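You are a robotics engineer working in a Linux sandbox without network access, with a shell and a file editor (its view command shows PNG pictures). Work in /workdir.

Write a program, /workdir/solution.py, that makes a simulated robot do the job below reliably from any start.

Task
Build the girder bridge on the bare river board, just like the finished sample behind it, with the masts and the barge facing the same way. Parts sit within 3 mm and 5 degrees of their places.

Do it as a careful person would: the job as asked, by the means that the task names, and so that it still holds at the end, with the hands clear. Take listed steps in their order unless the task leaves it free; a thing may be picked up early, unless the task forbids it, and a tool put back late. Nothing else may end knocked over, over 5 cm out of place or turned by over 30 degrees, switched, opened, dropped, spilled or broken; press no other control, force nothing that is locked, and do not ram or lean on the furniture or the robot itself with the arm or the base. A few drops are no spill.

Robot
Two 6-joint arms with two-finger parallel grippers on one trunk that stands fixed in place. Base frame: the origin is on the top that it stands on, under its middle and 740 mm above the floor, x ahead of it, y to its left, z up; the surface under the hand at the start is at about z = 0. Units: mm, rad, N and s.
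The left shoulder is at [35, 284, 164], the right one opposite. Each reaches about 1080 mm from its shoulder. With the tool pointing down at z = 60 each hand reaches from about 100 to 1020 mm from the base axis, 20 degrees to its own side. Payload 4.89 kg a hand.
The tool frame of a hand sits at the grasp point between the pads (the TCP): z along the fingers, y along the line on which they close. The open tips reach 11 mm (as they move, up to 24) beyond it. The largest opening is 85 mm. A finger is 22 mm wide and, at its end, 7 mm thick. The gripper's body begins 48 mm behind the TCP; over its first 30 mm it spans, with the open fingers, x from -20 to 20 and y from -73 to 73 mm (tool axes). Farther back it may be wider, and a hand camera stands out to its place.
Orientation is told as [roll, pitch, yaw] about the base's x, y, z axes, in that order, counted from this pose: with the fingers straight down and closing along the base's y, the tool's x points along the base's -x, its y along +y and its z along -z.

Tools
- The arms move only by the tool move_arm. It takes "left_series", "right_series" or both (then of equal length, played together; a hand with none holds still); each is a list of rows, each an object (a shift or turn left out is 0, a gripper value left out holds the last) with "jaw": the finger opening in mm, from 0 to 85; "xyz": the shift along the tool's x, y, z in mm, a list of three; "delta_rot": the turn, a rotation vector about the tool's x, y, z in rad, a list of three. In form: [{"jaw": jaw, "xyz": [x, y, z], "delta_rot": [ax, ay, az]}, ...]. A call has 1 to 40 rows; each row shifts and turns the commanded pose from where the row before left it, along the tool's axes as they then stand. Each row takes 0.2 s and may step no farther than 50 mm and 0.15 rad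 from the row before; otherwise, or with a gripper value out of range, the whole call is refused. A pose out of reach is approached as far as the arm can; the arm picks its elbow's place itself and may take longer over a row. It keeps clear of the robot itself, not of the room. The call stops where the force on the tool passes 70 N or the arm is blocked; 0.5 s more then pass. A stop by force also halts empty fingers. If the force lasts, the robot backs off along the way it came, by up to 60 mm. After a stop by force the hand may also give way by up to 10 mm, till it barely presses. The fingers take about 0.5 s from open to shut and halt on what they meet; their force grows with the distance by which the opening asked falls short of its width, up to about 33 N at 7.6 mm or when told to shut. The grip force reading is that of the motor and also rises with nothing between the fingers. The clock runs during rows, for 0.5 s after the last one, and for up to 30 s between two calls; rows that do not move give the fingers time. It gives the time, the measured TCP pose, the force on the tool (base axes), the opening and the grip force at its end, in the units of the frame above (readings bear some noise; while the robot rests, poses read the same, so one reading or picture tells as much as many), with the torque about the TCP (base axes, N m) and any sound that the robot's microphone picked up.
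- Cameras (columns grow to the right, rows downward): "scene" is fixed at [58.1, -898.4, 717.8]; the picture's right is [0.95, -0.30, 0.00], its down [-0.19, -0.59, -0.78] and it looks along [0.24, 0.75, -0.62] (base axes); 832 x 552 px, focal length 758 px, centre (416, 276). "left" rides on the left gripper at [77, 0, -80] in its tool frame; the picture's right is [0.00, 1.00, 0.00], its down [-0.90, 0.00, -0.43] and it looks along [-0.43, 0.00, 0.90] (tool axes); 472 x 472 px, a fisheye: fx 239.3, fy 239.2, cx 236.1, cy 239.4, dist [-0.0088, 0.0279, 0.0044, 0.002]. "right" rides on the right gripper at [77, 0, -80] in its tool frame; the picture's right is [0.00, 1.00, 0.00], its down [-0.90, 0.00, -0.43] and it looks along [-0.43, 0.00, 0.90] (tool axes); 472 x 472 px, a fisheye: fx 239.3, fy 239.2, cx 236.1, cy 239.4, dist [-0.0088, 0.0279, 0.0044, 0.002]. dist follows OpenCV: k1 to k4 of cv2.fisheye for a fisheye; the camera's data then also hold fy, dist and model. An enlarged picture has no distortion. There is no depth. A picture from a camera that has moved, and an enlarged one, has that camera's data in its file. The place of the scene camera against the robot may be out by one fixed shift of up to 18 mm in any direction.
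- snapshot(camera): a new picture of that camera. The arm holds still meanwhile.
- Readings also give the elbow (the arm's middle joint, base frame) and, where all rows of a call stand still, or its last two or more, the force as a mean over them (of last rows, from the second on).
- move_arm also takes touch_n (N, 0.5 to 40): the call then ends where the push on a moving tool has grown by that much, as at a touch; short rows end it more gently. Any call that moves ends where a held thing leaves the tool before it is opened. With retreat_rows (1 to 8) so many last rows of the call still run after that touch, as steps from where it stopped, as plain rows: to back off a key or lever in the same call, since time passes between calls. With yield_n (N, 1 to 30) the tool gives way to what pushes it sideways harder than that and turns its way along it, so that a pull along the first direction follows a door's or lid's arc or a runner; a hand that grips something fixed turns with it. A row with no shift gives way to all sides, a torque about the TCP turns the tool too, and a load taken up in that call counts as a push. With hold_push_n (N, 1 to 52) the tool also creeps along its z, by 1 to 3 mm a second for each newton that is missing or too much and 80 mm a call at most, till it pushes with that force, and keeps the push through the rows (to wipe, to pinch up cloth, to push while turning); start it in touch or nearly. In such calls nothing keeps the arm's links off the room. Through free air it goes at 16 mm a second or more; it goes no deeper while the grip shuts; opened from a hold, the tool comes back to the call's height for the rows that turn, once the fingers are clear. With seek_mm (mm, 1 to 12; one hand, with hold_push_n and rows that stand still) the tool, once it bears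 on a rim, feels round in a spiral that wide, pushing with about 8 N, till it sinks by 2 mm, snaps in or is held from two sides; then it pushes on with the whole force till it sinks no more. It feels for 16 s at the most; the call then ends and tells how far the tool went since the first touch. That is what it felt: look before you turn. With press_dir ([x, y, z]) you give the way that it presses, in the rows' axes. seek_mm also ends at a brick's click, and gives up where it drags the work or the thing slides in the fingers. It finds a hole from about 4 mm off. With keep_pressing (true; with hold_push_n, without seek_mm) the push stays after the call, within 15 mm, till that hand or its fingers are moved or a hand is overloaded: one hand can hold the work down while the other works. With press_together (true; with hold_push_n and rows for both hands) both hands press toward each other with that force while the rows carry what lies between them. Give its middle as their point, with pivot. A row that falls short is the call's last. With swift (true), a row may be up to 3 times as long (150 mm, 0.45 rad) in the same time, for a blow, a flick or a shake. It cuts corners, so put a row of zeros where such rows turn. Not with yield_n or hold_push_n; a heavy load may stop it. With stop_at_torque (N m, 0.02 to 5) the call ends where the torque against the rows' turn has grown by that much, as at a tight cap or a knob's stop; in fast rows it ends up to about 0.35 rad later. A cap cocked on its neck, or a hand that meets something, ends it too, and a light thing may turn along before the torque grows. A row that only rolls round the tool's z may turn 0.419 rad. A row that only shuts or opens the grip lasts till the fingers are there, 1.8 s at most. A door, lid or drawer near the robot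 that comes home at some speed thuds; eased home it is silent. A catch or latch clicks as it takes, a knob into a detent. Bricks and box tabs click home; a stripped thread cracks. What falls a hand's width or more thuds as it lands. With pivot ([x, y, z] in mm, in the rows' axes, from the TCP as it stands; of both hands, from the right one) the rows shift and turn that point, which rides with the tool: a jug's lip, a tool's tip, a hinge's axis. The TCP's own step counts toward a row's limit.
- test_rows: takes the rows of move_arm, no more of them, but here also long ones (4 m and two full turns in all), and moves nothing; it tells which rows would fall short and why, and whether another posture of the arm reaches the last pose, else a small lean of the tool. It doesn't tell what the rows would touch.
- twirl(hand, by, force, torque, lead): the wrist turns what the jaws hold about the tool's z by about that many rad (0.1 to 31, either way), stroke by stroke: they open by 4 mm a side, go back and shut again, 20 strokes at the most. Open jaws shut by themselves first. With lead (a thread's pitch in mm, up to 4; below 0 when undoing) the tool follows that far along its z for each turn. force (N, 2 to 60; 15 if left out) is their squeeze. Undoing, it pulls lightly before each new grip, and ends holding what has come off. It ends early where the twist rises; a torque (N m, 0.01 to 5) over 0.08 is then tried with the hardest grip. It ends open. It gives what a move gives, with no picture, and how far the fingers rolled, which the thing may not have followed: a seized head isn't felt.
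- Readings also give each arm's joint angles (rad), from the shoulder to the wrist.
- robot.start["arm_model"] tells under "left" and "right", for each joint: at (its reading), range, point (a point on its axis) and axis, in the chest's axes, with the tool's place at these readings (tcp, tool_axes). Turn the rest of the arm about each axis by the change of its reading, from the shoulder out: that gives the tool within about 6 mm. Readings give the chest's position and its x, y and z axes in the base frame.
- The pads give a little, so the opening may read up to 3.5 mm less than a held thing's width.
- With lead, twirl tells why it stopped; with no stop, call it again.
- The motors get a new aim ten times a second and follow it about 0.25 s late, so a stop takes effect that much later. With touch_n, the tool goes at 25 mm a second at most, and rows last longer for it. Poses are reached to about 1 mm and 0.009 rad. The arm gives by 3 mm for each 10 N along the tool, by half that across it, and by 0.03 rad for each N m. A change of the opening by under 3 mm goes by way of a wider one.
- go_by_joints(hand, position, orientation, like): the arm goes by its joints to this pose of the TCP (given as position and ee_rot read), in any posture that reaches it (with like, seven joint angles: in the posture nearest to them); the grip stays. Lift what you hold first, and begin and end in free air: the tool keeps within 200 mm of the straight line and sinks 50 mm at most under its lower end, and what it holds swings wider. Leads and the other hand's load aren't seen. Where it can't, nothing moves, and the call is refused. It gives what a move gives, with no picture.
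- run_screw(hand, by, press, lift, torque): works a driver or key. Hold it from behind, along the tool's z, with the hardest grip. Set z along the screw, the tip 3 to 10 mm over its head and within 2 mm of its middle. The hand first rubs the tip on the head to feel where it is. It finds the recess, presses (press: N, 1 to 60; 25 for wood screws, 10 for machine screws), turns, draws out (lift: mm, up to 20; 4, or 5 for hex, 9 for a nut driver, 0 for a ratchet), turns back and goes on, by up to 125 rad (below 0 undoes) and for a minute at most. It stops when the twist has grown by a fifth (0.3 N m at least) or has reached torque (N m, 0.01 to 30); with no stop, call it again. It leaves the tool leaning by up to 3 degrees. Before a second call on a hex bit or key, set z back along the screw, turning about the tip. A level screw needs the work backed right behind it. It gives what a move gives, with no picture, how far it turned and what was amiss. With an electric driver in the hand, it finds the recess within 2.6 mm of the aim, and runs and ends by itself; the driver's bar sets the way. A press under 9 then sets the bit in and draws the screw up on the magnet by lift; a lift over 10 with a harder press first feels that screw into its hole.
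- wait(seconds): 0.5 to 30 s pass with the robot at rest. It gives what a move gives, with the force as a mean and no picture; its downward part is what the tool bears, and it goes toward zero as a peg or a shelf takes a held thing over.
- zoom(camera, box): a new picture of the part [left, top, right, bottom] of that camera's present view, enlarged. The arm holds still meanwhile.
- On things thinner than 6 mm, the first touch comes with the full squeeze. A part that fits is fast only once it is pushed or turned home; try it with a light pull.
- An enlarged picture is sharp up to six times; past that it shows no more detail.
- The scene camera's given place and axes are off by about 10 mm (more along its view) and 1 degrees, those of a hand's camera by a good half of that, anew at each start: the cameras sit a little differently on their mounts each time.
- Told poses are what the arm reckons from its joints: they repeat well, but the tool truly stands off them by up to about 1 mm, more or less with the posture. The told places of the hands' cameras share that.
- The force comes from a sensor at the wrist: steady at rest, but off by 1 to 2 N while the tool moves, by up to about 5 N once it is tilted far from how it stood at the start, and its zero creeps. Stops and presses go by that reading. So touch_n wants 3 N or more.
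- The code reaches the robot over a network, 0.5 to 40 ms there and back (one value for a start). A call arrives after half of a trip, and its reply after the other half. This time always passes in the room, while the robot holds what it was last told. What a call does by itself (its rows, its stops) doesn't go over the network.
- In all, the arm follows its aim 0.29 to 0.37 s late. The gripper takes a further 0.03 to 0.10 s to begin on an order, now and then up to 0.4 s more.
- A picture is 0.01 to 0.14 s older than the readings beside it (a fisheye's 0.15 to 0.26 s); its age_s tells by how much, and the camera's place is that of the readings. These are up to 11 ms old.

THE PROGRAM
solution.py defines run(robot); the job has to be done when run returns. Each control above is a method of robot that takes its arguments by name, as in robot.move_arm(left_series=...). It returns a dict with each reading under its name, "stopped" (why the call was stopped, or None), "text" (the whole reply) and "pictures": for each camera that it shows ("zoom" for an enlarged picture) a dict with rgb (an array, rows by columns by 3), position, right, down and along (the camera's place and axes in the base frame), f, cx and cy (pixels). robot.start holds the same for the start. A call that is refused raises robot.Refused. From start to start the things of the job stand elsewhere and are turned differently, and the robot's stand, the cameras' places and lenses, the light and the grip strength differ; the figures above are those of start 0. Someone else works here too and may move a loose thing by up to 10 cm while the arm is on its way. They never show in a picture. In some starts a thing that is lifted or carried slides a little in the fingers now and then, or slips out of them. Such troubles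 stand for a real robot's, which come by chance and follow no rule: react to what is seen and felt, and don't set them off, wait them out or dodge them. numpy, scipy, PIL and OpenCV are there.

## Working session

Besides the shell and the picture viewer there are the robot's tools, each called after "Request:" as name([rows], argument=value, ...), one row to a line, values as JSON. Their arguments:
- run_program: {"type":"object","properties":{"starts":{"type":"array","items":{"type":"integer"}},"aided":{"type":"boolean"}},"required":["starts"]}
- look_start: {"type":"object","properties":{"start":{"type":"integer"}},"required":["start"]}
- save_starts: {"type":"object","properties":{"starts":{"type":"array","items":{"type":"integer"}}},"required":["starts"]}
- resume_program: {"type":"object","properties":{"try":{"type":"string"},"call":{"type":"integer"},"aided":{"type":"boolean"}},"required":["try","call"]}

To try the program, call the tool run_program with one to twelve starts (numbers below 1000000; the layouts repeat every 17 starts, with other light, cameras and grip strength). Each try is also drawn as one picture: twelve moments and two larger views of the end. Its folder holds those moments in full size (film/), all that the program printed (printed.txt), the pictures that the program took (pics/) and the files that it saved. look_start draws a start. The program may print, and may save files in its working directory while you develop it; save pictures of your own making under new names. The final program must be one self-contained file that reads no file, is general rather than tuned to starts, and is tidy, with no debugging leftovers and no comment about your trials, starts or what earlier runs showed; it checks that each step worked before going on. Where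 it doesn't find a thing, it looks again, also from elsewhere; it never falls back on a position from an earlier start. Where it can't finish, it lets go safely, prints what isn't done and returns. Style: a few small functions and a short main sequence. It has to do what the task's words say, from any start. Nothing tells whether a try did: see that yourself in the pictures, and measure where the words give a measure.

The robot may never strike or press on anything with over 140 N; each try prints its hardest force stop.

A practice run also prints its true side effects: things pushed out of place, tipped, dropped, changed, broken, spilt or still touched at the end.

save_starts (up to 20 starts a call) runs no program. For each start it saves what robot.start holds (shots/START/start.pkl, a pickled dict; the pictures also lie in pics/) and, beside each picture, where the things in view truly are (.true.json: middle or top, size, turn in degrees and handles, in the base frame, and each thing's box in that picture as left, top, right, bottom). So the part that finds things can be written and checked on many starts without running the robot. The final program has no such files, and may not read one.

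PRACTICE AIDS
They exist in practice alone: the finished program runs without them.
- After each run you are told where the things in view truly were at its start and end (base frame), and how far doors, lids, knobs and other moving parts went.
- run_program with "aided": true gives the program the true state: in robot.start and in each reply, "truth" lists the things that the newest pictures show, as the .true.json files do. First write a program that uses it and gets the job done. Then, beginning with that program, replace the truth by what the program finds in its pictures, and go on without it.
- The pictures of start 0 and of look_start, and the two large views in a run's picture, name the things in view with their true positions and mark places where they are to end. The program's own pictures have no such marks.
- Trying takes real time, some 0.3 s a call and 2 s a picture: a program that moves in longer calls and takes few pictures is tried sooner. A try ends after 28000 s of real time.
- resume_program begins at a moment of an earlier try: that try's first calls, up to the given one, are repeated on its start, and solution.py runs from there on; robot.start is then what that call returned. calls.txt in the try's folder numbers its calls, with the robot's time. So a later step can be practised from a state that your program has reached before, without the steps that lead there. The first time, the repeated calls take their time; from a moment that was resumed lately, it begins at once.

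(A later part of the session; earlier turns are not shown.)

```bash
cd /workdir; cat src/p3_fit.py src/p3b_find.py
```

```text
# ---------------------------------------------------------------- measuring by edges

HUES = {"wood": (0, 0), "stone": (-0.04, 0.11), "grey": (-0.15, 0.32), "green": (-0.45, 0.03),
        "red": (0.55, 0.12), "grass": (-0.3, -0.35), "water": (-0.45, 0.6)}


@dataclass
class View:
    """A picture without distortion, taken by a hand with its TCP at tool, past what blocks it."""
    rgb: np.ndarray
    f: float
    centre: np.ndarray
    hand: "Hand"
    tool: np.ndarray
    blocking: list

    @property
    def T(self):
        return self.tool @ self.hand.mount

    def project(self, points):
        local = apply(inv(self.T), points)
        return self.centre + self.f * local[..., :2] / np.maximum(local[..., 2:], 1.0)

    def holds(self, pixels, margin=0):
        return ((pixels >= margin) & (pixels < np.array(self.rgb.shape[1::-1]) - 1 - margin)).all(-1)

    def sample(self, pixels):
        if not pixels.size:
            return np.zeros((*pixels.shape[:2], 3))
        return cv2.remap(self.rgb, pixels.astype(np.float32), None, cv2.INTER_LINEAR,
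                         borderMode=cv2.BORDER_REPLICATE)

    def covered(self, bodies):
        """The pixels that show one of several (shape, pose) pairs."""
        mask = np.zeros(self.rgb.shape[:2], np.uint8)
        for shape, T in bodies:
            for points, _ in shape.solids:
                outline = cv2.convexHull(np.rint(self.project(apply(T, points))).astype(np.int32))
                cv2.fillConvexPoly(mask, outline, 1)
        return mask > 0

    def shows(self, part, others):
        """Whether most of a part is in the picture and not behind other things."""
        points, eye = apply(part.T, part.kind.shape.filling), self.T[:3, 3]
        reach = cast_all([*others, *self.blocking], eye, unit(points - eye))[0]
        return np.mean(self.holds(self.project(points), 8) & (reach > np.linalg.norm(points - eye, axis=1))) > 0.75

    def hues(self):
        """For each pixel the index of the nearest of HUES, which count from the table's own colour."""
        logs = np.log(cv2.GaussianBlur(self.rgb, (0, 0), 1) + 4)
        hue, wood = logs[..., ::2] - logs[..., 1:2], np.array([0.2, -0.45])
        for radius in (0.2, 0.1, 0.05, 0.05):
            weights = self.rgb[..., 1] ** 2 * np.exp(-((hue - wood) ** 2).sum(2) / radius ** 2) + 1e-6
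            wood = np.tensordot(weights, hue, 2) / weights.sum()
        distances = [((hue - wood - offset) ** 2).sum(2) for offset in HUES.values()]
        return np.argmin(distances, 0).astype(np.uint8)


def cast_all(bodies, eye, rays):
    """The nearest hit of each ray among several (shape, pose) pairs."""
    reach, normal, paint = map(np.array, zip(*[shape.cast(T, eye, rays) for shape, T in bodies]))
    first = reach.argmin(0), np.arange(len(rays))
    return reach[first], normal[first], paint[first]


def visible_edges(shape, T, view, others):
    """Indices of the edge pieces of a shape that should show in a view."""
    eye = view.T[:3, 3]
    sight = unit(shape.mids - apply(inv(T), eye))
    left, right = (shape.left * sight).sum(1) < 0, (shape.right * sight).sum(1) < 0
    sharp = (shape.left * shape.right).sum(1) < 0.8
    keep = np.flatnonzero(((left != right) | (left & sharp))
                          & view.holds(view.project(apply(T, shape.mids)), 4))
    to_edge = apply(T, shape.mids[keep]) - eye
    aside = 0.15 * unit(np.cross(to_edge, shape.spans[keep] @ T[:3, :3].T))
    rays = unit(np.vstack([to_edge + aside, to_edge - aside]))
    reach, normal, paint = [a.reshape(2, len(keep), *a.shape[1:])
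                            for a in cast_all([(shape, T), *others, *view.blocking], eye, rays)]
    distinct = ((paint[0] != paint[1]) | ((normal[0] * normal[1]).sum(1) < 0.9)
                | (abs(reach[0] - reach[1]) > 3))
    return keep[distinct & (abs(reach.min(0) - np.linalg.norm(to_edge, axis=1)) < 1.2)]


class Edges:
    """The colour steps that a view shows across a shape's edges, up to reach mm off."""

    def __init__(self, shape, T, view, others, reach):
        pieces = visible_edges(shape, T, view, others)
        self.view, self.points = view, apply(T, shape.mids[pieces])
        self.scale = view.f / np.linalg.norm(apply(T, shape.middle) - view.T[:3, 3])
        spans = shape.spans[pieces] @ T[:3, :3].T
        run = view.project(self.points + spans / 2) - view.project(self.points - spans / 2)
        self.across = unit(run[:, ::-1] * [1, -1])
        self.weights = np.minimum(np.linalg.norm(run, axis=1) / self.scale / 5, 1)
        self.reach = int(reach * self.scale) + 3
        offsets = np.arange(-self.reach - 2, self.reach + 3)
        line = view.project(self.points)[:, None] + offsets[:, None] * self.across[:, None]
        colours = np.mean([view.sample(line + t * run[:, None])
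                           for t in np.linspace(-0.42, 0.42, 9)], 0)
        step = (ndimage.gaussian_filter1d(colours, 0.9, axis=1, order=1)
                / (ndimage.gaussian_filter1d(colours, 3.0, axis=1) + 12))
        light = step.mean(2, keepdims=True)
        size = np.sqrt(light[..., 0] ** 2 + 6 * ((step - light) ** 2).sum(2))
        before, here, after = size[:, 1:-3], size[:, 2:-2], size[:, 3:-1]
        peak = (here > before) & (here >= after)
        self.offsets = offsets[2:-2] + peak * (after - before) / (
            2 * abs(2 * here - before - after) + 1e-9)
        self.strengths = peak * here ** 2 / (here ** 2 + 0.025 ** 2)

    def slopes(self, frame):
        """How far the pieces move across themselves, in pixels, for a twist in a frame."""
        local = apply(inv(self.view.T), self.points)
        push = np.c_[self.across, -(self.across * local[:, :2]).sum(1) / local[:, 2]]
        push = self.view.f / local[:, 2:] * push @ self.view.T[:3, :3].T @ frame[:3, :3]
        return np.c_[push, np.cross(apply(inv(frame), self.points), push)]

    def votes(self, frame, twists, spread):
        """How well each of many twists lays the pieces on colour steps."""
        places = np.arange(-self.reach, self.reach + 1)
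        bell = np.exp(-0.5 * ((places[:, None] - places) / max(spread * self.scale, 1)) ** 2)
        gains = np.minimum(self.strengths @ bell, 1) * self.weights[:, None]
        shifts = np.rint(twists @ self.slopes(frame).T).astype(int) + self.reach
        return gains[np.arange(len(gains)), shifts.clip(0, 2 * self.reach)].sum(1)

    def misses(self, spread):
        """For each piece, the offset of the steps near it and how sure they are."""
        near = self.strengths * np.exp(-0.5 * (self.offsets / max(spread * self.scale, 0.7)) ** 2)
        total = near.sum(1)
        return (near * self.offsets).sum(1) / (total + 1e-9), total / (total + 0.3) * self.weights


SCATTER = np.random.default_rng(0).normal(size=(4000, 6)).clip(-2.3, 2.3)


def leeway(shape, slack, level=True):
    """The play of a thing that may be off by slack mm: on a level rest, or else in all ways."""
    turn = slack / max((shape.high - shape.middle)[:2 if level else 3])
    return np.array([slack, slack, 0.3, 0.001, 0.001, turn] if level else [slack] * 3 + [turn] * 3)


def fit(shape, T, views, others, play, frame=None):
    """The pose near T at which a shape's edges match the views, and the share that match.

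    play tells how far it may be off in the axes of frame, as a twist.
    """
    frame = pose(*apply(T, shape.middle)) if frame is None else frame
    views = [view for view in views if view.holds(view.project(apply(T, shape.mids))).any()]
    slack = max(*play[:3], *play[3:] * np.linalg.norm(shape.high - shape.middle) / 2)
    wide = [Edges(shape, T, view, others, 4 * slack) for view in views]
    moved = np.zeros(6)
    for narrowing in (1, 0.3):
        twists = moved + narrowing * SCATTER * play
        votes = sum(edges.votes(frame, twists, 0.35 * narrowing * slack) for edges in wide)
        moved = twists[np.argmax(votes - ((twists / play) ** 2).sum(1) / 8)]
    for spread in np.geomspace(max(slack / 5, 0.3), 0.2, 5):
        normal, pull, found, sought = np.diag(play ** -2.0), -moved / play ** 2, 0, 1e-9
        for view in views:
            edges = Edges(shape, frame @ twist(moved) @ inv(frame) @ T, view, others, 3 * spread)
            slopes, (offsets, sure) = edges.slopes(frame), edges.misses(spread)
            normal += slopes.T * sure @ slopes
            pull += slopes.T * sure @ offsets
            found, sought = found + sure.sum(), sought + 0.75 * edges.weights.sum()
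        moved = moved + np.linalg.solve(normal, pull)
    return frame @ twist(moved) @ inv(frame) @ T, found / max(sought, 8)


def calibrate(hand, T, views):
    """Correct a camera's mount until its views of the board agree; gives the board's pose."""
    points, told = BOARD.shape.mids[::5], hand.mount
    doubt = np.array([10, 10, 1, 0.002, 0.002, 0.05, 8, 8, 8, 0.02, 0.02, 0.02])

    def errors(change, seen):
        hand.mount = told @ twist(change[6:])
        board = apply(T @ twist(change[:6]), points)
        return np.concatenate([change / doubt] + [(view.project(board) - pixels)[view.holds(pixels)].ravel()
                                                  for view, pixels in zip(views, seen)])

    change = np.zeros(12)
    for slack in (9, 3, 1):
        play = slack * np.array([1, 1, 1, 0.002, 0.002, 0.003])
        poses = [fit(BOARD.shape, T @ twist(change[:6]), [view], [], play)[0] for view in views]
        seen = [view.project(apply(board, points)) for view, board in zip(views, poses)]
        change = least_squares(errors, change, args=[seen], loss="soft_l1", f_scale=0.5, x_scale=doubt).x
        hand.mount = told @ twist(change[6:])
    return T @ twist(change[:6])


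# ---------------------------------------------------------------- finding by colour

GOOD_MATCH, CLEAR_MATCH, SURE_MATCH = 0.62, 0.76, 0.85


def hue_signs(shape, rest):
    """Points that show a certain hue where a shape lies at rest: inside it and round it."""
    inside = apply(rest, shape.filling)
    ways = np.array(ring(0, 0, 0, 1, 24))
    outline = apply(rest, shape.mids) * [1, 1, 0]
    rim = outline[(outline @ ways.T).argmax(0)] + 7 * ways
    rim = np.vstack([rim, (rim + np.roll(rim, 1, 0)) / 2])
    rim[:, 2] = np.resize([0, inside[:, 2].max()], len(rim))
    hues = [shape.cast(rest, point + [0, 0, 500], np.array([[0, 0, -1.0]]))[2][0] for point in inside]
    hues = ["grey" if (shape.paints[0], hue) == ("red", "dark") else shape.paints[0] for hue in hues]
    return ([(point, hue, 0.6 / len(inside)) for point, hue in zip(inside, hues)]
            + [(point, "wood", 0.4 / len(rim)) for point in rim])


def hue_map(hue, z, views, masks, corner, cell, size):
    """A level map at a height: the share of the views that show a hue there."""
    plane = np.array([[cell, 0, corner[0]], [0, cell, corner[1]], [0, 0, z], [0, 0, 1]])
    tally = np.zeros((*size[::-1], 2), np.float32)
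    for view, free in zip(views, masks):
        lens = np.array([[view.f, 0, view.centre[0]], [0, view.f, view.centre[1]], [0, 0, 1]])
        marks = np.dstack([(view.hues == list(HUES).index(hue)) & free, free]).astype(np.float32)
        tally += cv2.warpPerspective(marks, lens @ inv(view.T)[:3] @ plane, tuple(size),
                                     flags=cv2.INTER_LINEAR | cv2.WARP_INVERSE_MAP)
    return (tally[..., 0] + 0.03) / (tally[..., 1] + 0.1)


def guesses(kind, rest, views, others, centre, reach):
    """The places within reach of a centre that look like a kind, best first, each as its scored poses."""
    low, high = np.subtract(centre[:2], reach), np.add(centre[:2], reach)
    points, hues, weights = zip(*hue_signs(kind.shape, rest))
    radius = np.linalg.norm(np.array(points)[:, :2], axis=1).max()
    cell = max(2.0, radius / 32)
    pad, (nx, ny) = int(radius / cell) + 1, np.ceil((high - low) / cell).astype(int)
    masks = [~view.covered([*others, *view.blocking]) for view in views]
    keys = [(hue, 4 * round(point[2] / 4)) for point, hue in zip(points, hues)]
    maps = {key: hue_map(*key, views, masks, low - pad * cell, cell, np.array([nx, ny]) + 2 * pad)
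            for key in set(keys)}
    yaws = np.radians(np.arange(0, 360 / len(kind.yaws), 5))
    scores = np.zeros((len(yaws), ny, nx), np.float32)
    for score, yaw in zip(scores, yaws):
        cells = np.rint(apply(pose(yaw=yaw), points)[:, :2] / cell).astype(int) + pad
        for (i, j), key, weight in zip(cells, keys, weights):
            score += weight * maps[key][j:j + ny, i:i + nx]
    free = np.ones((ny, nx), np.float32)
    for shape, T in others:
        cv2.fillConvexPoly(free, cv2.convexHull(np.int32((apply(T, shape.mids)[:, :2] - low) / cell)), 0)
    scores *= free
    best = scores.max(0)
    while best.max() > 0.5:
        j, i = np.unravel_index(best.argmax(), best.shape)
        near = np.s_[max(j - 15, 0):j + 16, max(i - 15, 0):i + 16]
        poses = []
        for first in range(0, len(yaws), 6):
            sector = scores[first:first + 6, near[0], near[1]]
            k, row, column = np.unravel_index(sector.argmax(), sector.shape)
            if sector.max() > best[j, i] - 0.08:
                spot = low + cell * np.array([near[1].start + column, near[0].start + row])
                poses.append((sector.max(), pose(*spot, 0, yaws[first + k]) @ rest))
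        yield sorted(poses, key=lambda scored: -scored[0])
        best[near] = 0


def best_of(fits):
    return max(fits, key=lambda result: result[1])


def turned_right(kind, T, views, others, level=True):
    """Of a pose and the turns in which the part looks much the same, the one that fits best, and its match."""
    shape = kind.shape
    yaws = np.arange(0, 2 * np.pi / len(kind.yaws), np.pi / 6 if kind is MAST else np.pi)
    flips = [pose(), pose(z=shape.filling[:, 2].max(), roll=np.pi)][:1 if level else 2]
    return best_of(fit(shape, T @ flip @ pose(yaw=yaw), views, others, leeway(shape, 2, level))
                   for flip in flips for yaw in yaws)


def find(kind, views, others, centre, reach):
    """The pose of the thing within reach of a centre that is most like a kind, or None."""
    best, best_worth = None, 0
    for poses in itertools.islice(guesses(kind, pose(), views, others, centre, reach), 5):
        for score, T in poses:
            if score + SURE_MATCH > best_worth:
                T, match = fit(kind.shape, T, views, others, leeway(kind.shape, 4))
                if score + match > best_worth:
                    best, best_worth = T, score + match
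    if best is not None:
        best, match = turned_right(kind, best, views, others)
        return best if match > GOOD_MATCH else None
```

```bash
cd /workdir; cat src/p3c_fallen.py src/p4_hand.py
```

```text
# ---------------------------------------------------------------- finding a part that has fallen

CELL = 2.0


def new_matter(hues, views, others, low, size):
    """For each cell of a block of space, how surely the views show something new of these hues in it."""
    cells = (low + CELL * np.indices(size).reshape(3, -1).T).astype(np.float32)
    ayes, votes = np.zeros((2, len(cells)), np.float32)
    for view in views:
        eye, coarse = view.T[:3, 3], np.indices(np.add(view.rgb.shape[:2], 3) // 4)
        flat = (4 * coarse[::-1].reshape(2, -1).T + 1.5 - view.centre) / view.f
        rays = unit(np.c_[flat, np.ones(len(flat))]) @ view.T[:3, :3].T
        reach, _, paint = cast_all([*others, *view.blocking], eye, rays)
        free = ndimage.minimum_filter(np.where(np.isin(paint, hues), 0, reach).reshape(coarse.shape[1:]), 3)
        pixels = view.project(cells)
        inside = np.flatnonzero(view.holds(pixels))
        columns, rows = np.rint(pixels[inside]).astype(int).T
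        seen = np.linalg.norm(cells[inside] - eye, axis=1) < free[rows // 4, columns // 4] + 6
        votes[inside] += seen
        ayes[inside] += seen & np.isin(view.hues, [list(HUES).index(hue) for hue in hues])[rows, columns]
    return ((ayes + 0.2) / (votes + 0.5)).reshape(size) ** 2


def likeness(shape, matter, low, poses):
    """For many poses, how well a shape fills the new matter and leaves its surroundings bare."""
    inside = shape.filling[:80]
    shell = inside + 14 * unit(SCATTER[:len(inside), :3]) * SCATTER[:len(inside), 3:4].clip(-1, 1)
    shell = np.vstack([shell, shape.middle + (inside - shape.middle) * 1.5])
    shell = shell[shape.distances(shell) > 3]
    points = poses[:, :3, :3] @ np.vstack([inside, shell]).T + poses[:, :3, 3:] - low[:, None]
    values = ndimage.map_coordinates(matter, points.transpose(1, 0, 2) / CELL, order=0)
    return values[:, :len(inside)].mean(1) - 0.5 * values[:, len(inside):].mean(1)


def climb(shape, matter, low, poses, stride):
    """Improve each of many poses by ever smaller random steps; gives them, best first, with their scores."""
    chance, pivot = np.random.default_rng(0), pose(*shape.filling.mean(0))
    scores = likeness(shape, matter, low, poses)
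    for size in np.geomspace(stride, 0.7, 150):
        steps = chance.normal(size=(len(poses), 6)) * leeway(shape, size, level=False)
        steps *= chance.random(steps.shape) < 0.5
        moves = np.tile(np.eye(4), (len(poses), 1, 1))
        moves[:, :3, :3], moves[:, :3, 3] = Rotation.from_rotvec(steps[:, 3:]).as_matrix(), steps[:, :3]
        trials = poses @ pivot @ moves @ inv(pivot)
        gains = likeness(shape, matter, low, trials) - scores
        poses, scores = np.where(gains[:, None, None] > 0, trials, poses), scores + gains.clip(0)
    order = np.argsort(-scores)
    return poses[order], scores[order]


def tumbled(kind, views, others, centre, reach):
    """The few poses within reach of a centre in which a part that lies anyhow is most likely."""
    shape, low, chance = kind.shape, np.r_[centre[:2] - reach, 0], np.random.default_rng(0)
    hues = ["red", "grey"] if kind is BARGE else [shape.paints[0]]
    matter = new_matter(hues, views, others, low, (int(2 * reach / CELL),) * 2 + (85,))
    cells = low + CELL * np.argwhere(matter > 0.5)
    if not len(cells):
        return []
    matter = (matter + ndimage.gaussian_filter(matter, 1.5)) / 2
    poses = np.tile(np.eye(4), (20000, 1, 1))
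    poses[:, :3, :3] = Rotation.random(len(poses), random_state=0).as_matrix()
    poses[:, :3, 3] = chance.choice(cells, len(poses)) - np.einsum(
        "ijk,ik->ij", poses[:, :3, :3], chance.choice(shape.filling, len(poses)))
    poses = poses[np.argsort(-likeness(shape, matter, low, poses))[:400]]
    rough, pivot = climb(shape, matter, low, poses, 10)[0][0], pose(*shape.filling.mean(0))
    turns = np.array([twist(np.r_[0, 0, 0, turn]) for turn in Rotation.create_group("O").as_rotvec()])
    poses, scores = climb(shape, matter, low, rough @ pivot @ turns @ inv(pivot), 3)
    fits = [fit(shape, T, views, others, leeway(shape, 2.5, level=False)) for T in poses[scores > scores[0] - 0.15]]
    note("  tumbled", scores[:len(fits)], np.array([m for _, m in fits]))
    return [T for T, _ in sorted(fits, key=lambda result: -result[1])[:3]]


def locate(part, views, others, centre, reach):
    """The pose of a lost part within reach of a centre, however it lies, and its match."""
    options = [part.T, find(part.kind, views, others, centre, reach), *tumbled(part.kind, views, others, centre, reach)]
    fits = [turned_right(part.kind, T, views, others, level=False) for T in options if T is not None]
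    note("  locate", part.kind.name, *[f"{show(T)} {match:.2f}" for T, match in fits])
    return max(fits, key=lambda result: result[1] + 0.015 * result[0][2, 2])

# ---------------------------------------------------------------- the hands

DOWN = np.diag([-1.0, 1, -1, 1])
WIDE_OPEN, CLEARANCE = 85.0, 15
WRIST = pose(z=-242)
JOINT = np.array(ring(0, 0, -30, 62) + ring(0, 0, -50, 42) + ring(0, 0, -60, 18, 6))
UPPER_ARM = Shape([plate([(x, z) for x, z, _ in ring(0, 0, 0, 68)], (0, 210), "robot"),
                   box((0, 485), (78, 200), both(58), "robot")], piece=500)


class Trouble(Exception):
    """A step did not work."""


def tip_length(width):
    """How far the fingertips reach beyond the TCP at an opening."""
    return np.sqrt(57.15 ** 2 - (width / 2 - 4.9) ** 2) - 32.6


def finger_boxes(width):
    tip = tip_length(width)
    links = [(11, 7.5, 38, 0), (7.5, 14, 44, 6), (18, 20, 60, 39), (16, 33, 60, 44)]
    return [box(both(x), (s * width / 2, s * (width / 2 + y)), (tip - back, tip - front), "hand")
            for x, y, back, front in links for s in both(1)] + [
        box(both(22), both(64 + width / 9), (-102, -50), "hand")]


@functools.cache
def fingers(width):
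    return Shape(finger_boxes(width), piece=100)


@functools.cache
def hull(width):
    """Points all through the gripper and its camera."""
    body = [box(both(38), both(45), (-200, -70), "hand"), box((38, 105), both(15), (-130, -72), "hand"),
            box((-57, -38), both(15), (-130, -85), "hand")]
    grids = [np.meshgrid(*[np.linspace(a, b, int((b - a) / 8) + 2)
                           for a, b in zip(corners.min(0), corners.max(0))])
             for corners, _ in finger_boxes(width) + body]
    return np.vstack([np.reshape(grid, (3, -1)).T for grid in grids])


class Hand:
    """One arm: T is its TCP's pose; mount and held are its camera's and its load's, in the tool frame."""

    def __init__(self, robot, side):
        self.robot, self.side = robot, side
        self.base = np.add(robot.start["chest position"], robot.start["arm_model"][side]["point"][0])
        self.outward = np.sign(self.base[1])
        self.read(robot.start)
        self.lens = robot.start["pictures"][side]
        self.mount = inv(self.T) @ camera_pose(self.lens)
        self.told_axes = self.mount[:3, :3].copy()
        self.load = self.held = self.other = None

    def read(self, reply):
        self.T = pose(*reply[self.side + "_position"], *reply[self.side + "_ee_rot"][::-1]) @ DOWN
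        self.force = np.array(reply[self.side + "_force"])
        self.elbow, self.width = reply[self.side + "_elbow"], reply[self.side + "_width"]

    def heading(self, wrist):
        """The direction of the arm's plane for a place of the wrist."""
        x, y = wrist[:2] - self.base[:2]
        return np.arctan2(y, x) + self.outward * np.arcsin(min(134 / np.hypot(x, y), 1))

    def posture(self, T):
        """For a pose of the tool: radius, bearing and height of the wrist, and its three turns."""
        wrist = (T @ WRIST)[:3, 3]
        x, y = (wrist - self.base)[:2]
        turns = Rotation.from_matrix((pose(yaw=-self.heading(wrist)) @ T @ DOWN)[:3, :3]).as_euler("YXZ")
        return np.r_[np.hypot(x, y), np.arctan2(y, x), wrist[2], turns]

    def links(self, T):
        """For a pose of the tool: points along the wrist's links, up to the end of the forearm."""
        wrist = (T @ WRIST)[:3, 3]
        across = pose(yaw=self.heading(wrist))[:3, 1]
        knuckle = wrist - 100 * unit(np.cross(T[:3, 2], across))
        return np.vstack([wrist, np.linspace(knuckle, knuckle + 134 * self.outward * across, 3)])

    def upper_arm(self):
        heading = self.heading((self.T @ WRIST)[:3, 3])
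        ahead, _, up = apply(pose(yaw=-heading), self.elbow - self.base)
        return UPPER_ARM, pose(*self.base, heading, -np.arctan2(up, ahead), np.pi * (self.outward > 0))

    def reaches(self, T):
        radius, *_, bend, spin = self.posture(T)
        return (radius > 235 and abs(bend) < 1.15 and abs(spin) < 2.95
                and np.linalg.norm(self.links(T)[-1] - self.base) < 803)

    def rest(self, radius):
        """A pose behind the table, out of the other arm's way."""
        return pose(*self.base[:2], 400, 2.55 * self.outward) @ pose(radius, 0, 0, 0.3 * self.outward) @ DOWN

    def arc(self, start, goal, step=40):
        """Poses that swing round the arm's base from start to goal, within the wrist's range."""
        a, b = self.posture(start), self.posture(goal)
        length = np.linalg.norm((b - a)[:5] * (1, max(a[0], b[0]), 1, 240, 240))
        count, poses = 2 + int(max(length / step, abs(b - a)[5] / 0.11)), []
        for radius, bearing, z, pitch, bend, spin in np.linspace(a, b, count):
            wrist = np.r_[self.base[:2] + radius * np.array([np.cos(bearing), np.sin(bearing)]), z]
            poses.append(pose(*wrist, self.heading(wrist), pitch, bend) @ pose(yaw=spin) @ DOWN @ inv(WRIST))
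        return poses

    def rows(self, poses, step=45, swing=0.14):
        """The rows that lead along straight lines through poses."""
        rows = []
        for start, goal in zip([self.T, *poses], poses):
            shift, turn = np.split(untwist(inv(start) @ goal), 2)
            count = int(max(np.linalg.norm(shift) / step, np.linalg.norm(turn) / swing)) + 1
            rows += [{"xyz": Rotation.from_rotvec(-turn * i / count).apply(shift / count).tolist(),
                      "delta_rot": (turn / count).tolist()} for i in range(count)]
        return rows

    def can_go(self, poses):
        """Whether the robot itself finds these poses in reach, one after the other."""
        rows = self.rows(poses[::-1][::len(poses) // 20 + 1][::-1], 1000, 3)
        return "fall short" not in self.robot.test_rows(**{self.side + "_series": rows})["text"]

    def move(self, *poses, jaw=None, step=45, **options):
        """Go through poses and come to rest; tells why the arm stopped early, if it did."""
        rows = self.rows(poses, step) + [{"xyz": [0, 0, 0]}] * 3
        if jaw is not None:
            rows[0] = {**rows[0], "jaw": float(jaw)}
        for first in range(0, len(rows), 40):
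            reply = self.robot.move_arm(**{self.side + "_series": rows[first:first + 40]}, **options)
            self.read(reply)
            if reply["stopped"]:
                return reply["stopped"]

    def go(self, *poses, **options):
        stopped = self.move(*poses, **options)
        if stopped:
            raise Trouble(f"the {self.side} arm stopped: {stopped}")

    def settle(self, T):
        """Come as near to a pose as the arm's steps allow."""
        for _ in range(4):
            self.go(T)
            if np.abs(self.T - T)[:2, 3].max() < 0.55 and gap(self.T, T)[1] < 0.007:
                return
        if gap(self.T, T)[0] > 3:
            raise Trouble(f"the {self.side} arm falls short")

    def feel_in(self):
        """Press the load down lightly and feel round for its pegs."""
        self.read(self.robot.move_arm(**{self.side + "_series": [{"xyz": [0, 0, 0]}] * 3}, hold_push_n=8,
                                      seek_mm=2.5, press_dir=(-self.T[2, :3]).tolist()))

    def refresh(self):
        self.read(self.robot.wait(seconds=0.5))

    def set_jaw(self, width):
        self.read(self.robot.move_arm(**{self.side + "_series": [{"jaw": float(width)}] * 3}))

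    @property
    def holding(self):
        return self.load is not None and self.width > 2

    @property
    def clearance(self):
        """How high the load is carried: should it slip, it drops out of the fingers and is not dragged."""
        points = apply(self.held, self.load.kind.shape.mids)
        return max(tip_length(self.width) - points[abs(points[:, 0]) < 40, 2].min(initial=99) + 4, CLEARANCE)

    def wrist(self, T):
        return np.vstack(self.links(T)[:, None] + JOINT)

    def outline(self, T):
        """Points all over the wrist, the gripper and what it holds, with the tool at T."""
        load = [apply(T @ self.held, self.load.kind.shape.mids)] if self.load else []
        return np.vstack([self.wrist(T), apply(T, hull(round(self.width))), *load])

    def facing(self, point, distance, yaw, pitch=0.0):
        """The pose from which the camera looks straight at a point."""
        camera = pose(*point, yaw, pitch) @ DOWN
        camera[:3, :3] = camera[:3, :3] @ self.mount[:3, :3]
        return camera @ pose(z=-distance) @ inv(self.mount)

    def look(self, points):
        """An enlarged picture that shows the points, as far as a narrow one can."""
        local = apply(inv(self.T @ self.mount), points)
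        flat = np.clip(local[:, :2] / np.maximum(local[:, 2:], 1), -0.9, 0.9)
        middle, half = (flat.min(0) + flat.max(0)) / 2, max(np.ptp(flat, axis=0).max() / 2, 0.17)
        corners = middle + half * np.array([[(x, y) for x in both(1)] for y in both(1)])
        off_axis = np.arctan(np.linalg.norm(corners, axis=-1, keepdims=True))
        bent = off_axis * np.polyval([*self.lens["dist"][::-1], 1], off_axis ** 2)
        pixels = self.lens["f"] * bent * unit(corners) + [self.lens["cx"], self.lens["cy"]]
        sides = pixels[:, 0, 0].max(), pixels[0, :, 1].max(), pixels[:, 1, 0].min(), pixels[1, :, 1].min()
        box = [int(np.clip(side, 0, len(self.lens["rgb"]))) for side in sides]
        picture = self.robot.zoom(camera=self.side, box=box)["pictures"]["zoom"]
        tool = self.T.copy()
        tool[:3, :3] = camera_pose(picture)[:3, :3] @ self.told_axes.T
        load = [(self.load.kind.shape, tool @ self.held)] if self.load else []
        return View(picture["rgb"].astype(np.float32), picture["f"],
                    np.array([picture["cx"], picture["cy"]]) - 0.5, self, tool,
                    [(fingers(round(self.width)), tool), self.upper_arm(), self.other.upper_arm(), *load])


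def camera_pose(picture):
    axes = np.transpose([picture[name] for name in ("right", "down", "along")])
    return twist(np.r_[picture["position"], Rotation.from_matrix(axes).as_rotvec()])
```

```bash
cd /workdir; cat src/p5_bench.py src/p6_survey.py
```

```text
# ---------------------------------------------------------------- the bench

FOOT = Shape([post(62, 230), post(78, 30)], piece=100)
TRUNK = Shape([post(70, 130)], piece=100)
CRUISE = 100


class Relief:
    """How high things stand over the table, each made wider by a margin."""

    def __init__(self, bodies, margin):
        heights = np.zeros((1500, 1000), np.float32)
        solids = [apply(T, points) for shape, T in bodies for points, _ in shape.solids]
        for points in sorted(solids, key=lambda points: points[:, 2].max()):
            cv2.fillConvexPoly(heights, cv2.convexHull(self.cells(points)), points[:, 2].max())
        self.heights = cv2.dilate(heights, cv2.getStructuringElement(cv2.MORPH_ELLIPSE, (margin | 1,) * 2))

    @staticmethod
    def cells(points):
        return np.rint(points[:, :2] / 2 + (400, 750)).astype(np.int32).clip(0, (999, 1499))

    def rise(self, points):
        """How far points have to go up to be clear."""
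        return (self.heights[tuple(self.cells(points).T[::-1])] - points[:, 2]).max()

    def headroom(self, points):
        """How far points have to go up to be well clear, also of things that may have been moved."""
        return max(self.rise(points) + CLEARANCE, CRUISE - points[:, 2].min())


class Bench:
    """The table: what is known to stand on it, and the ways of the hands over it.

    A part is in one of the places, or loose, or lost; nothing may reach past x = back.
    """

    def __init__(self, robot):
        self.hands = left, right = Hand(robot, "left"), Hand(robot, "right")
        left.other, right.other = right, left
        self.board, self.sample = Part(BOARD, seat=pose()), Part(SAMPLE)
        self.places, self.loose, self.lost = design(self.board), [], []
        self.active, self.back = self.hands[0], 580
        self.setbacks, self.chance = 0, np.random.default_rng(0)

    @property
    def built(self):
        return [place for place in self.places if place.T is not None]

    def bodies(self, *skip):
        parts = [self.board, self.sample, *self.places, *self.loose]
        return ([(part.kind.shape, part.T) for part in parts if part.T is not None and part not in skip]
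                + [(FOOT, pose(*hand.base[:2])) for hand in self.hands] + [(TRUNK, pose())])

    def whim(self):
        """A random cost that grows with the setbacks, so that what failed is not simply done again."""
        return min(self.setbacks, 6) * self.chance.random()

    def seated(self, place, T):
        distance, angle = gap(self.board.T @ place.seat, T)
        return distance < 2.5 and angle < 0.07

    def admit(self, kind, T):
        """Note a part that was seen at a pose."""
        for place, yaw in itertools.product(self.places, kind.yaws):
            if place.kind is kind and place.T is None and self.seated(place, T @ pose(yaw=yaw)):
                place.T = T @ pose(yaw=yaw)
                return
        on_table = tilt_of(T) < 0.06 and T[2, 3] < 2
        self.loose.append(Part(kind, pose(*T[:2, 3], 0, yaw_of(T)) if on_table else T))

    def lose(self, part):
        """Note that a part is not where it was."""
        note("  lost", part.kind.name, show(part.T))
        self.lost.append(Part(part.kind, part.T))
        if part in self.loose:
            self.loose.remove(part)
        part.T = None

    def spots(self, step):
        """Points on the part of the table that the hands work over."""
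        x, y = self.board.T[:2, 3]
        return np.array([(u, v, 0) for u in np.arange(130, x + 220, step) for v in y + np.arange(-400, 401, step)
                         if np.hypot(u, v) > 240])

    def above(self, hand, poses):
        """The lowest height at which a hand can pass through poses, well clear of everything."""
        relief = Relief(self.bodies(), 24)
        return max(T[2, 3] + relief.headroom(hand.outline(T)) for T in poses)

    def high_routes(self, hand, goal):
        """Ways up, across and down to a goal."""
        way = hand.arc(hand.T, goal)
        for T in way[1:]:
            T[0, 3] -= max(0, hand.outline(T)[:, 0].max() - self.back)
        clear = self.above(hand, way)
        return [[pose(z=max(level - T[2, 3], 0)) @ T for T in way] + [goal]
                for level in (max(clear, hand.T[2, 3], goal[2, 3]), clear)]

    def low_routes(self, hand, goal):
        """Ways that keep a load just clear of what it passes, the shortest and lowest first."""
        relief, clearance = Relief(self.bodies(), 10), hand.clearance
        direct = hand.arc(hand.T, goal, 14)
        middle, routes = direct[len(direct) // 2], []
        vias = [pose(*(spot - middle[:3, 3])[:2]) @ middle for spot in self.spots(70)]
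        for via in [middle] + [via for via in vias if gap(via, middle)[0] < 280 and hand.reaches(via)]:
            way = hand.arc(hand.T, via, 14) + hand.arc(via, goal, 14)[1:]
            clouds = [hand.outline(T) for T in way]
            if max(cloud[:, 0].max() for cloud in clouds) < self.back + 10:
                needed = [T[2, 3] + relief.rise(cloud) + clearance for T, cloud in zip(way, clouds)]
                lifts = ndimage.maximum_filter1d(needed, 3) - [T[2, 3] for T in way]
                heights = lifts + [cloud[:, 2].min() for cloud in clouds]
                routes.append(((heights + 15).sum(), [pose(z=lift) @ T for lift, T in zip(lifts, way)] + [goal]))
        return [route for _, route in sorted(routes, key=lambda rated: rated[0])[:3]]

    def steer(self, hand, goal, jaw=None):
        """Bring a hand to a pose; tells whether there was a way."""
        if gap(hand.T, hand.rest(620))[0] < 20:
            hand.go(hand.rest(400))
        for route in (self.low_routes(hand, goal) if hand.load else []) + self.high_routes(hand, goal):
            if hand.can_go(route):
                hand.go(*route, jaw=jaw, step=16 if hand.load else 45)
                return True
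        return False

    def park(self, hand):
        if gap(hand.T, hand.rest(620))[0] > 20:
            if not self.steer(hand, hand.rest(400)):
                raise Trouble(f"the {hand.side} arm does not get out of the way")
            hand.go(hand.rest(620))

    def nearest(self, point):
        """The hand to send to a point; the one at work is preferred."""
        return min(self.hands, key=lambda hand: np.linalg.norm(point - hand.base) - 300 * (hand is self.active))

    def travel(self, hand, goal, jaw=None):
        """Give a hand the table to itself and bring it to a pose; tells whether it could."""
        if not hand.reaches(goal) or hand.outline(goal)[:, 0].max() > self.back:
            return False
        self.park(hand.other)
        self.active = hand
        return self.steer(hand, goal, jaw)

    def views(self, hand, vantages, points, count):
        """Views of points from so many of the vantages, each raised till it is clear."""
        views = []
        for T in vantages:
            if len(views) < count and self.travel(hand, pose(z=max(self.above(hand, [T]) - T[2, 3], 0)) @ T):
                views.append(hand.look(points))
        return views

    def views_round(self, aim, half, stances, count):
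        """Views of the surroundings of a point from so many stances: distance, yaw and pitch."""
        first, views = self.nearest(aim), []
        for hand in (first, first.other):
            if 2 * len(views) < count:
                vantages = [hand.facing(aim, *stance) for stance in stances]
                views += self.views(hand, vantages, around(aim, half), count - len(views))
        return views


# ---------------------------------------------------------------- getting to know the table

ALL_ROUND = [(330, yaw, pitch) for yaw, pitch in
             ((0, 0.43), (0, -0.2), (1.2, -0.1), (2.3, -0.1), (-1.2, -0.1), (-2.3, -0.1), (3, 0.1),
              (0.6, 0.1), (-0.6, 0.1), (0, 0.8))]


def around(point, half):
    return point + box(both(half), both(half), (0, 1), "")[0]


def corners(part, margin=8):
    shape = part.kind.shape
    return apply(part.T, box(*np.transpose([shape.low - margin, shape.high + margin]), "")[0])


def standing(part):
    return tilt_of(part.T) < 0.02 and part.T[2, 3] < 2


def find_board(bench, turn):
    views = []
    for hand in bench.hands:
        for y in hand.outward * np.array([600, 200]):
            views += bench.views(hand, [pose(400, y, 400, turn, 0.3) @ DOWN], around((350, y, 0), 330), 1)
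    for poses in guesses(BOARD, pose(), views, bench.bodies(bench.board), (400, 0), (300, 900)):
        return poses[0][1]
    raise Trouble("the river board is not found")


def tune_camera(bench, hand):
    """Calibrate a hand's camera on the board, and tell the board's two ends apart."""
    board, views = bench.board, []
    for along, *stance in ((-110, 220, 0, 0), (110, 220, 0, 0), (90, 260, 1.3, 0), (-90, 260, 1.3, 0),
                           (0, 330, 0, 0.4), (-90, 260, -1.3, 0), (90, 260, -1.3, 0), (110, 320, -0.6, -0.25),
                           (-110, 320, -0.6, -0.25), (-110, 320, 0.6, -0.25), (110, 320, 0.6, -0.25)):
        aim = apply(board.T, (along, 0, 0))
        views += bench.views(hand, [hand.facing(aim, *stance)], around(aim, 120), 1)
    if len(views) < 3:
        raise Trouble(f"the {hand.side} camera does not get to see the board")
    for _ in range(2):
        board.T = calibrate(hand, board.T, views)
        board.T, match = best_of(fit(BOARD.shape, board.T @ pose(yaw=yaw), views, [], leeway(BOARD.shape, 1))
                                 for yaw in (0, np.pi))
    note("tuned", hand.side, len(views), show(board.T), match)
    if match < GOOD_MATCH:
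        raise Trouble(f"the {hand.side} camera does not make out the board")


def read_sample(bench, turn):
    """Find the sample, and turn the places of the masts and the barge as it shows them."""
    behind, sample, views = bench.board.T[:3, 3] + (330, 0, 60), bench.sample, []
    for aim in behind + np.outer(both(100), (0, 1, 0)):
        views += bench.views_round(aim, 170, [(420, turn, -0.2), (420, turn, -0.45)], 1)
    sample.T = find(SAMPLE, views, bench.bodies(sample), behind, 150)
    if sample.T is None:
        raise Trouble("the finished sample is not found")
    bench.back = corners(sample, 0)[:, 0].max() - 5
    for place in bench.places:
        if place.kind in (BARGE, MAST):
            shape, shown = place.kind.shape, sample.T @ ON_PLINTH @ place.seat
            stances = [(280, turn + yaw, -0.3) for yaw in (-0.4, 0.4, 0)]
            views = bench.views_round(apply(shown, shape.middle), 70, stances, 2)
            yaws = np.arange(0, 2 * np.pi, np.pi if place.kind is BARGE else np.pi / 2)
            matches = [fit(shape, shown @ pose(yaw=yaw), views, bench.bodies(), leeway(shape, 1))[1]
                       for yaw in yaws]
            note("sample", place.kind.name, np.array(matches))
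            if max(matches) < GOOD_MATCH:
                raise Trouble(f"the sample's {place.kind.name} is not made out")
            place.seat = place.seat @ pose(yaw=yaws[np.argmax(matches - 0.1 * (yaws > 0))])


def remeasure(bench, part, views, slack):
    """Correct a part's pose from views; tells whether they show it there."""
    play = leeway(part.kind.shape, slack, level=tilt_of(part.T) < 0.02)
    T, match = fit(part.kind.shape, part.T, views, bench.bodies(part), play)
    note("  remeasure", part.kind.name, show(T), match)
    if match > GOOD_MATCH:
        part.T = T
    return match > GOOD_MATCH


def measure_bridge(bench, views, reach=0):
    """Correct the poses of the board and all on it; with a reach, it is sought if it has moved."""
    parts, start = [bench.board, *bench.built], bench.board.T
    others = bench.bodies(*parts)
    bridge = assembly("bridge", [(part.kind.shape, inv(start) @ part.T) for part in parts])
    T, match = fit(bridge.shape, start, views, others, leeway(bridge.shape, 3))
    note("  bridge", show(T), match)
    if match < CLEAR_MATCH:
        options = [fit(bridge.shape, start, views, others, leeway(bridge.shape, slack))[0] for slack in (3, 7, 14)]
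        options += [find(bridge, views, others, start[:3, 3], reach)] if reach else []
        T, match = best_of(fit(bridge.shape, T, views, others, leeway(bridge.shape, 2))
                           for T in options if T is not None)
        note("  bridge again", show(T), match)
    if match < GOOD_MATCH:
        raise Trouble("the river board is not where it was")
    for part in parts:
        part.T = T @ inv(start) @ part.T


def check(bench, parts, views):
    """Of the parts that the views should show, note those that are not there as lost."""
    for part in list(parts):
        others, shape = bench.bodies(part), part.kind.shape
        showing = [view for view in views if view.shows(part, others)]
        if showing:
            T, match = fit(shape, part.T, showing, others, leeway(shape, 1.5))
            note("  check", part.kind.name, len(showing), match, dd(inv(part.T) @ T)[[0, 1, 2, 5]])
            if match < 0.55 or gap(T, part.T)[0] > 4 or part in bench.places and not bench.seated(part, T):
                bench.lose(part)


def inspect(bench):
    """Look the bridge and its neighbours over."""
    views = []
    for along in both(95):
        views += bench.views_round(apply(bench.board.T, (along, 0, 50)), 130, ALL_ROUND[1:], 4)
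    measure_bridge(bench, views, 130)
    check(bench, bench.built + bench.loose, views)


def missing(bench, kind):
    return (sum(place.kind is kind and place.T is None for place in bench.places)
            - sum(part.kind is kind for part in bench.loose))


def take_stock(bench, looker, turn):
    """Look over the whole table, with one hand or else the nearer, for the parts that are missing."""
    views = []
    spots = bench.board.T[:3, 3] + np.outer(np.arange(-450, 451, 150), (0, 1, 0))
    for spot in spots[::-int(bench.active.outward)]:
        for ahead, pitch in ((-110, 0.6), (190, 0.05)):
            aim, hand = spot + (ahead, 0, 0), looker or bench.nearest(spot)
            views += bench.views(hand, [hand.facing(aim, 500, turn, pitch)], around(aim, 200), 1)
    check(bench, bench.loose, views)
    for kind in KINDS:
        for _ in range(missing(bench, kind)):
            T = find(kind, views, bench.bodies(), bench.board.T[:3, 3] + (50, 0, 0), (350, 530))
            note("  stock", kind.name, T is not None and show(T))
            if T is not None:
                bench.admit(kind, T)


def seek(bench, part):
    """Look for a lost part where it was last, then farther afield."""
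    T, match = None, 0
    for offset in [(0, 0, 0), *ring(0, 0, 0, 150, 4)]:
        if match < CLEAR_MATCH:
            aim = np.r_[apply(part.T, part.kind.shape.middle)[:2], 20] + offset
            views = bench.views_round(aim, 150, ALL_ROUND, 6)
            check(bench, bench.loose, views)
            T, match = best_of([(T, match), locate(part, views, bench.bodies(), aim, 170)])
    if match > GOOD_MATCH:
        bench.admit(part.kind, T)


def gather(bench):
    """Find out where every part is that is lost or has not been seen yet."""
    while bench.lost:
        if missing(bench, bench.lost[0].kind) > 0:
            seek(bench, bench.lost[0])
        del bench.lost[0]
    for looker in (None, *bench.hands):
        if any(missing(bench, kind) > 0 for kind in KINDS):
            take_stock(bench, looker, bench.chance.uniform(-0.5, 0.5) if looker else 0)


def survey(bench):
    """Find the board, calibrate the cameras and read the sample; after a setback, from elsewhere."""
    turn = 0.3 * (bench.setbacks % 3)
    bench.board.T = find_board(bench, turn)
    for hand in bench.hands[::-1]:
        tune_camera(bench, hand)
    read_sample(bench, turn)
```

```bash
cd /workdir; cat src/p7_grips.py
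```

```text
# ---------------------------------------------------------------- choosing a grip

@dataclass
class Grip:
    """A way for a hand to hold a part: tool is the TCP's pose in the part's frame."""
    hand: Hand
    part: Part
    tool: np.ndarray
    width: float
    cost: float = 0.0
    spare: float = 12.0

    @property
    def opening(self):
        return round(self.width + self.spare)

    def hover(self):
        """The pose, back along the fingers, in which their tips are clear of the part."""
        nearest = apply(inv(self.tool), self.part.kind.shape.mids)[:, 2].min()
        return self.tool @ pose(z=nearest - tip_length(self.opening) - 12)

    def sweep(self):
        """Points all through the open gripper as it comes in, and on its tips once they are closed."""
        tips = box(both(11), both(self.width / 2 + 7.5), [tip_length(self.width)], "")[0]
        way = [apply(T, hull(self.opening)) for T in (self.hover, (self.hover + self.tool) / 2, self.tool)]
        return np.vstack([*way, apply(self.tool, tips)])

    def cloud(self, T):
        """The sweep and points round the wrist, with the part at T."""
        return np.vstack([apply(T, self.sweep), self.hand.wrist(T @ self.tool)])

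    def clear_of(self, other):
        """Whether the fingers, open or closed, keep off those of another grip on the part."""
        points = apply(inv(self.tool), np.vstack([other.sweep, apply(other.tool, hull(round(other.width)))]))
        return all(fingers(width).distances(points).min() > 2.5 for width in (self.opening, round(self.width)))

    def fits(self):
        """Whether the open fingers pass the part itself."""
        points = apply(inv(self.tool), self.part.kind.shape.mids)
        return min(fingers(self.opening).distances(points + (0, 0, back)).min() for back in (0, 15, 30)) > 2


def grip_of(hand):
    return Grip(hand, hand.load, inv(hand.held), hand.width + 1)


def grips(hand, part):
    """The grips from above."""
    for rank, (x, z, yaw, width) in enumerate(part.kind.grips):
        for flip, lean in itertools.product((0, np.pi), (0, 0.3, -0.3, 0.55, -0.55)):
            tips = pose(x, 0, z + 11 * abs(np.sin(lean)), yaw + flip, lean) @ DOWN
            for spare, cost in ((12, 0), (6, 10)):
                yield Grip(hand, part, tips @ pose(z=-tip_length(width)), width, rank + 15 * abs(lean) + cost, spare)


def pinches(hand, part):
    """The grips on a part that lies anyhow, with the fingers pointing more or less down."""
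    for rank, (point, axis, width) in enumerate(part.kind.pinches):
        across = (pose(yaw=np.pi / 2), pose(), pose(roll=np.pi / 2))[axis]
        for flip, turn in itertools.product((0, np.pi), np.radians(np.arange(0, 360, 10))):
            middle = pose(*point) @ across @ pose(pitch=turn) @ pose(yaw=flip)
            lean = tilt_of(part.T @ middle @ DOWN)
            if lean < 1.05:
                for aside, depth in itertools.product((0, 5, -5, 8, -8), (8, 5, 3, 2, 1, 0)):
                    cost = rank / 2 + 4 * lean + abs(aside) / 4 + (8 - depth) / 2
                    yield Grip(hand, part, middle @ pose(aside, 0, depth - tip_length(width)), width, cost)


def clearances(bench, *skip):
    return [(Relief(bench.bodies(*skip), margin), cost) for margin, cost in ((14, 0), (8, 3), (3, 12))]


def hindrance(bench, reliefs, grip, T):
    """What speaks against holding a part at T with a grip; infinite where that cannot be done."""
    if not all(grip.hand.reaches(tool) for tool in (T @ grip.tool, pose(z=110) @ T @ grip.hover)):
        return np.inf
    cloud = grip.cloud(T)
    if cloud[:, 0].max() > bench.back:
        return np.inf
    return next((cost for relief, cost in reliefs if relief.rise(cloud) < 0.3), np.inf)


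def cheapest(bench, options, extra_cost):
    """The grip with the least cost in all, or None."""
    def own_cost(grip):
        return grip.cost + 2 * (grip.hand is not bench.active) + bench.whim()

    found = {}
    for cost, grip in sorted(((own_cost(grip), grip) for grip in options), key=lambda rated: rated[0]):
        if len(found) > 40 or cost > min(found, default=np.inf):
            break
        found[cost + extra_cost(replace(grip))] = grip
    found.pop(np.inf, None)
    return found[min(found)] if found else None


def direct_grip(bench, parts, goal):
    """The best grip on one of the parts with which it can also be set down at a goal, or None."""
    reliefs = {part: clearances(bench, part) for part in parts}

    def extra_cost(grip):
        part = grip.part
        return (hindrance(bench, reliefs[part], grip, part.T) + gap(goal, part.T)[0] / 500
                + min(hindrance(bench, reliefs[part], grip, goal @ pose(yaw=yaw)) for yaw in part.kind.yaws))

    return cheapest(bench, [grip for part in parts for hand in bench.hands for grip in grips(hand, part)], extra_cost)


def can_stand(grip):
    """Whether the part can be set upright on the table with this grip."""
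    return tilt_of(grip.tool @ DOWN) < 1.05 and grip.sweep[:, 2].min() > 0.5


def takeovers(held):
    """The other hand's grips from above that keep clear of the hand that holds a part."""
    for grip in sorted(grips(held.hand.other, held.part), key=lambda grip: grip.cost):
        if grip.clear_of(held) and held.clear_of(grip):
            yield grip


def any_grip(bench, part):
    """The best grip for setting a part upright elsewhere, with one hand or else with two, or None."""
    reliefs = clearances(bench, part)
    kinds, T = (grips, part.T) if standing(part) else (pinches, pose(z=-1.4) @ part.T)
    options = [grip for hand in bench.hands for grip in kinds(hand, part)]

    def picking(grip):
        cost = hindrance(bench, reliefs, grip, T)
        return cost if cost < np.inf and grip.fits() else np.inf

    def alone(grip):
        return picking(grip) + 4 * tilt_of(grip.tool @ DOWN) if can_stand(grip) else np.inf

    def passed_on(grip):
        cost = picking(grip)
        return cost + next((taken.cost / 2 for taken in takeovers(grip)), np.inf) if cost < np.inf else cost

    return cheapest(bench, options, alone) or cheapest(bench, options, passed_on)
```

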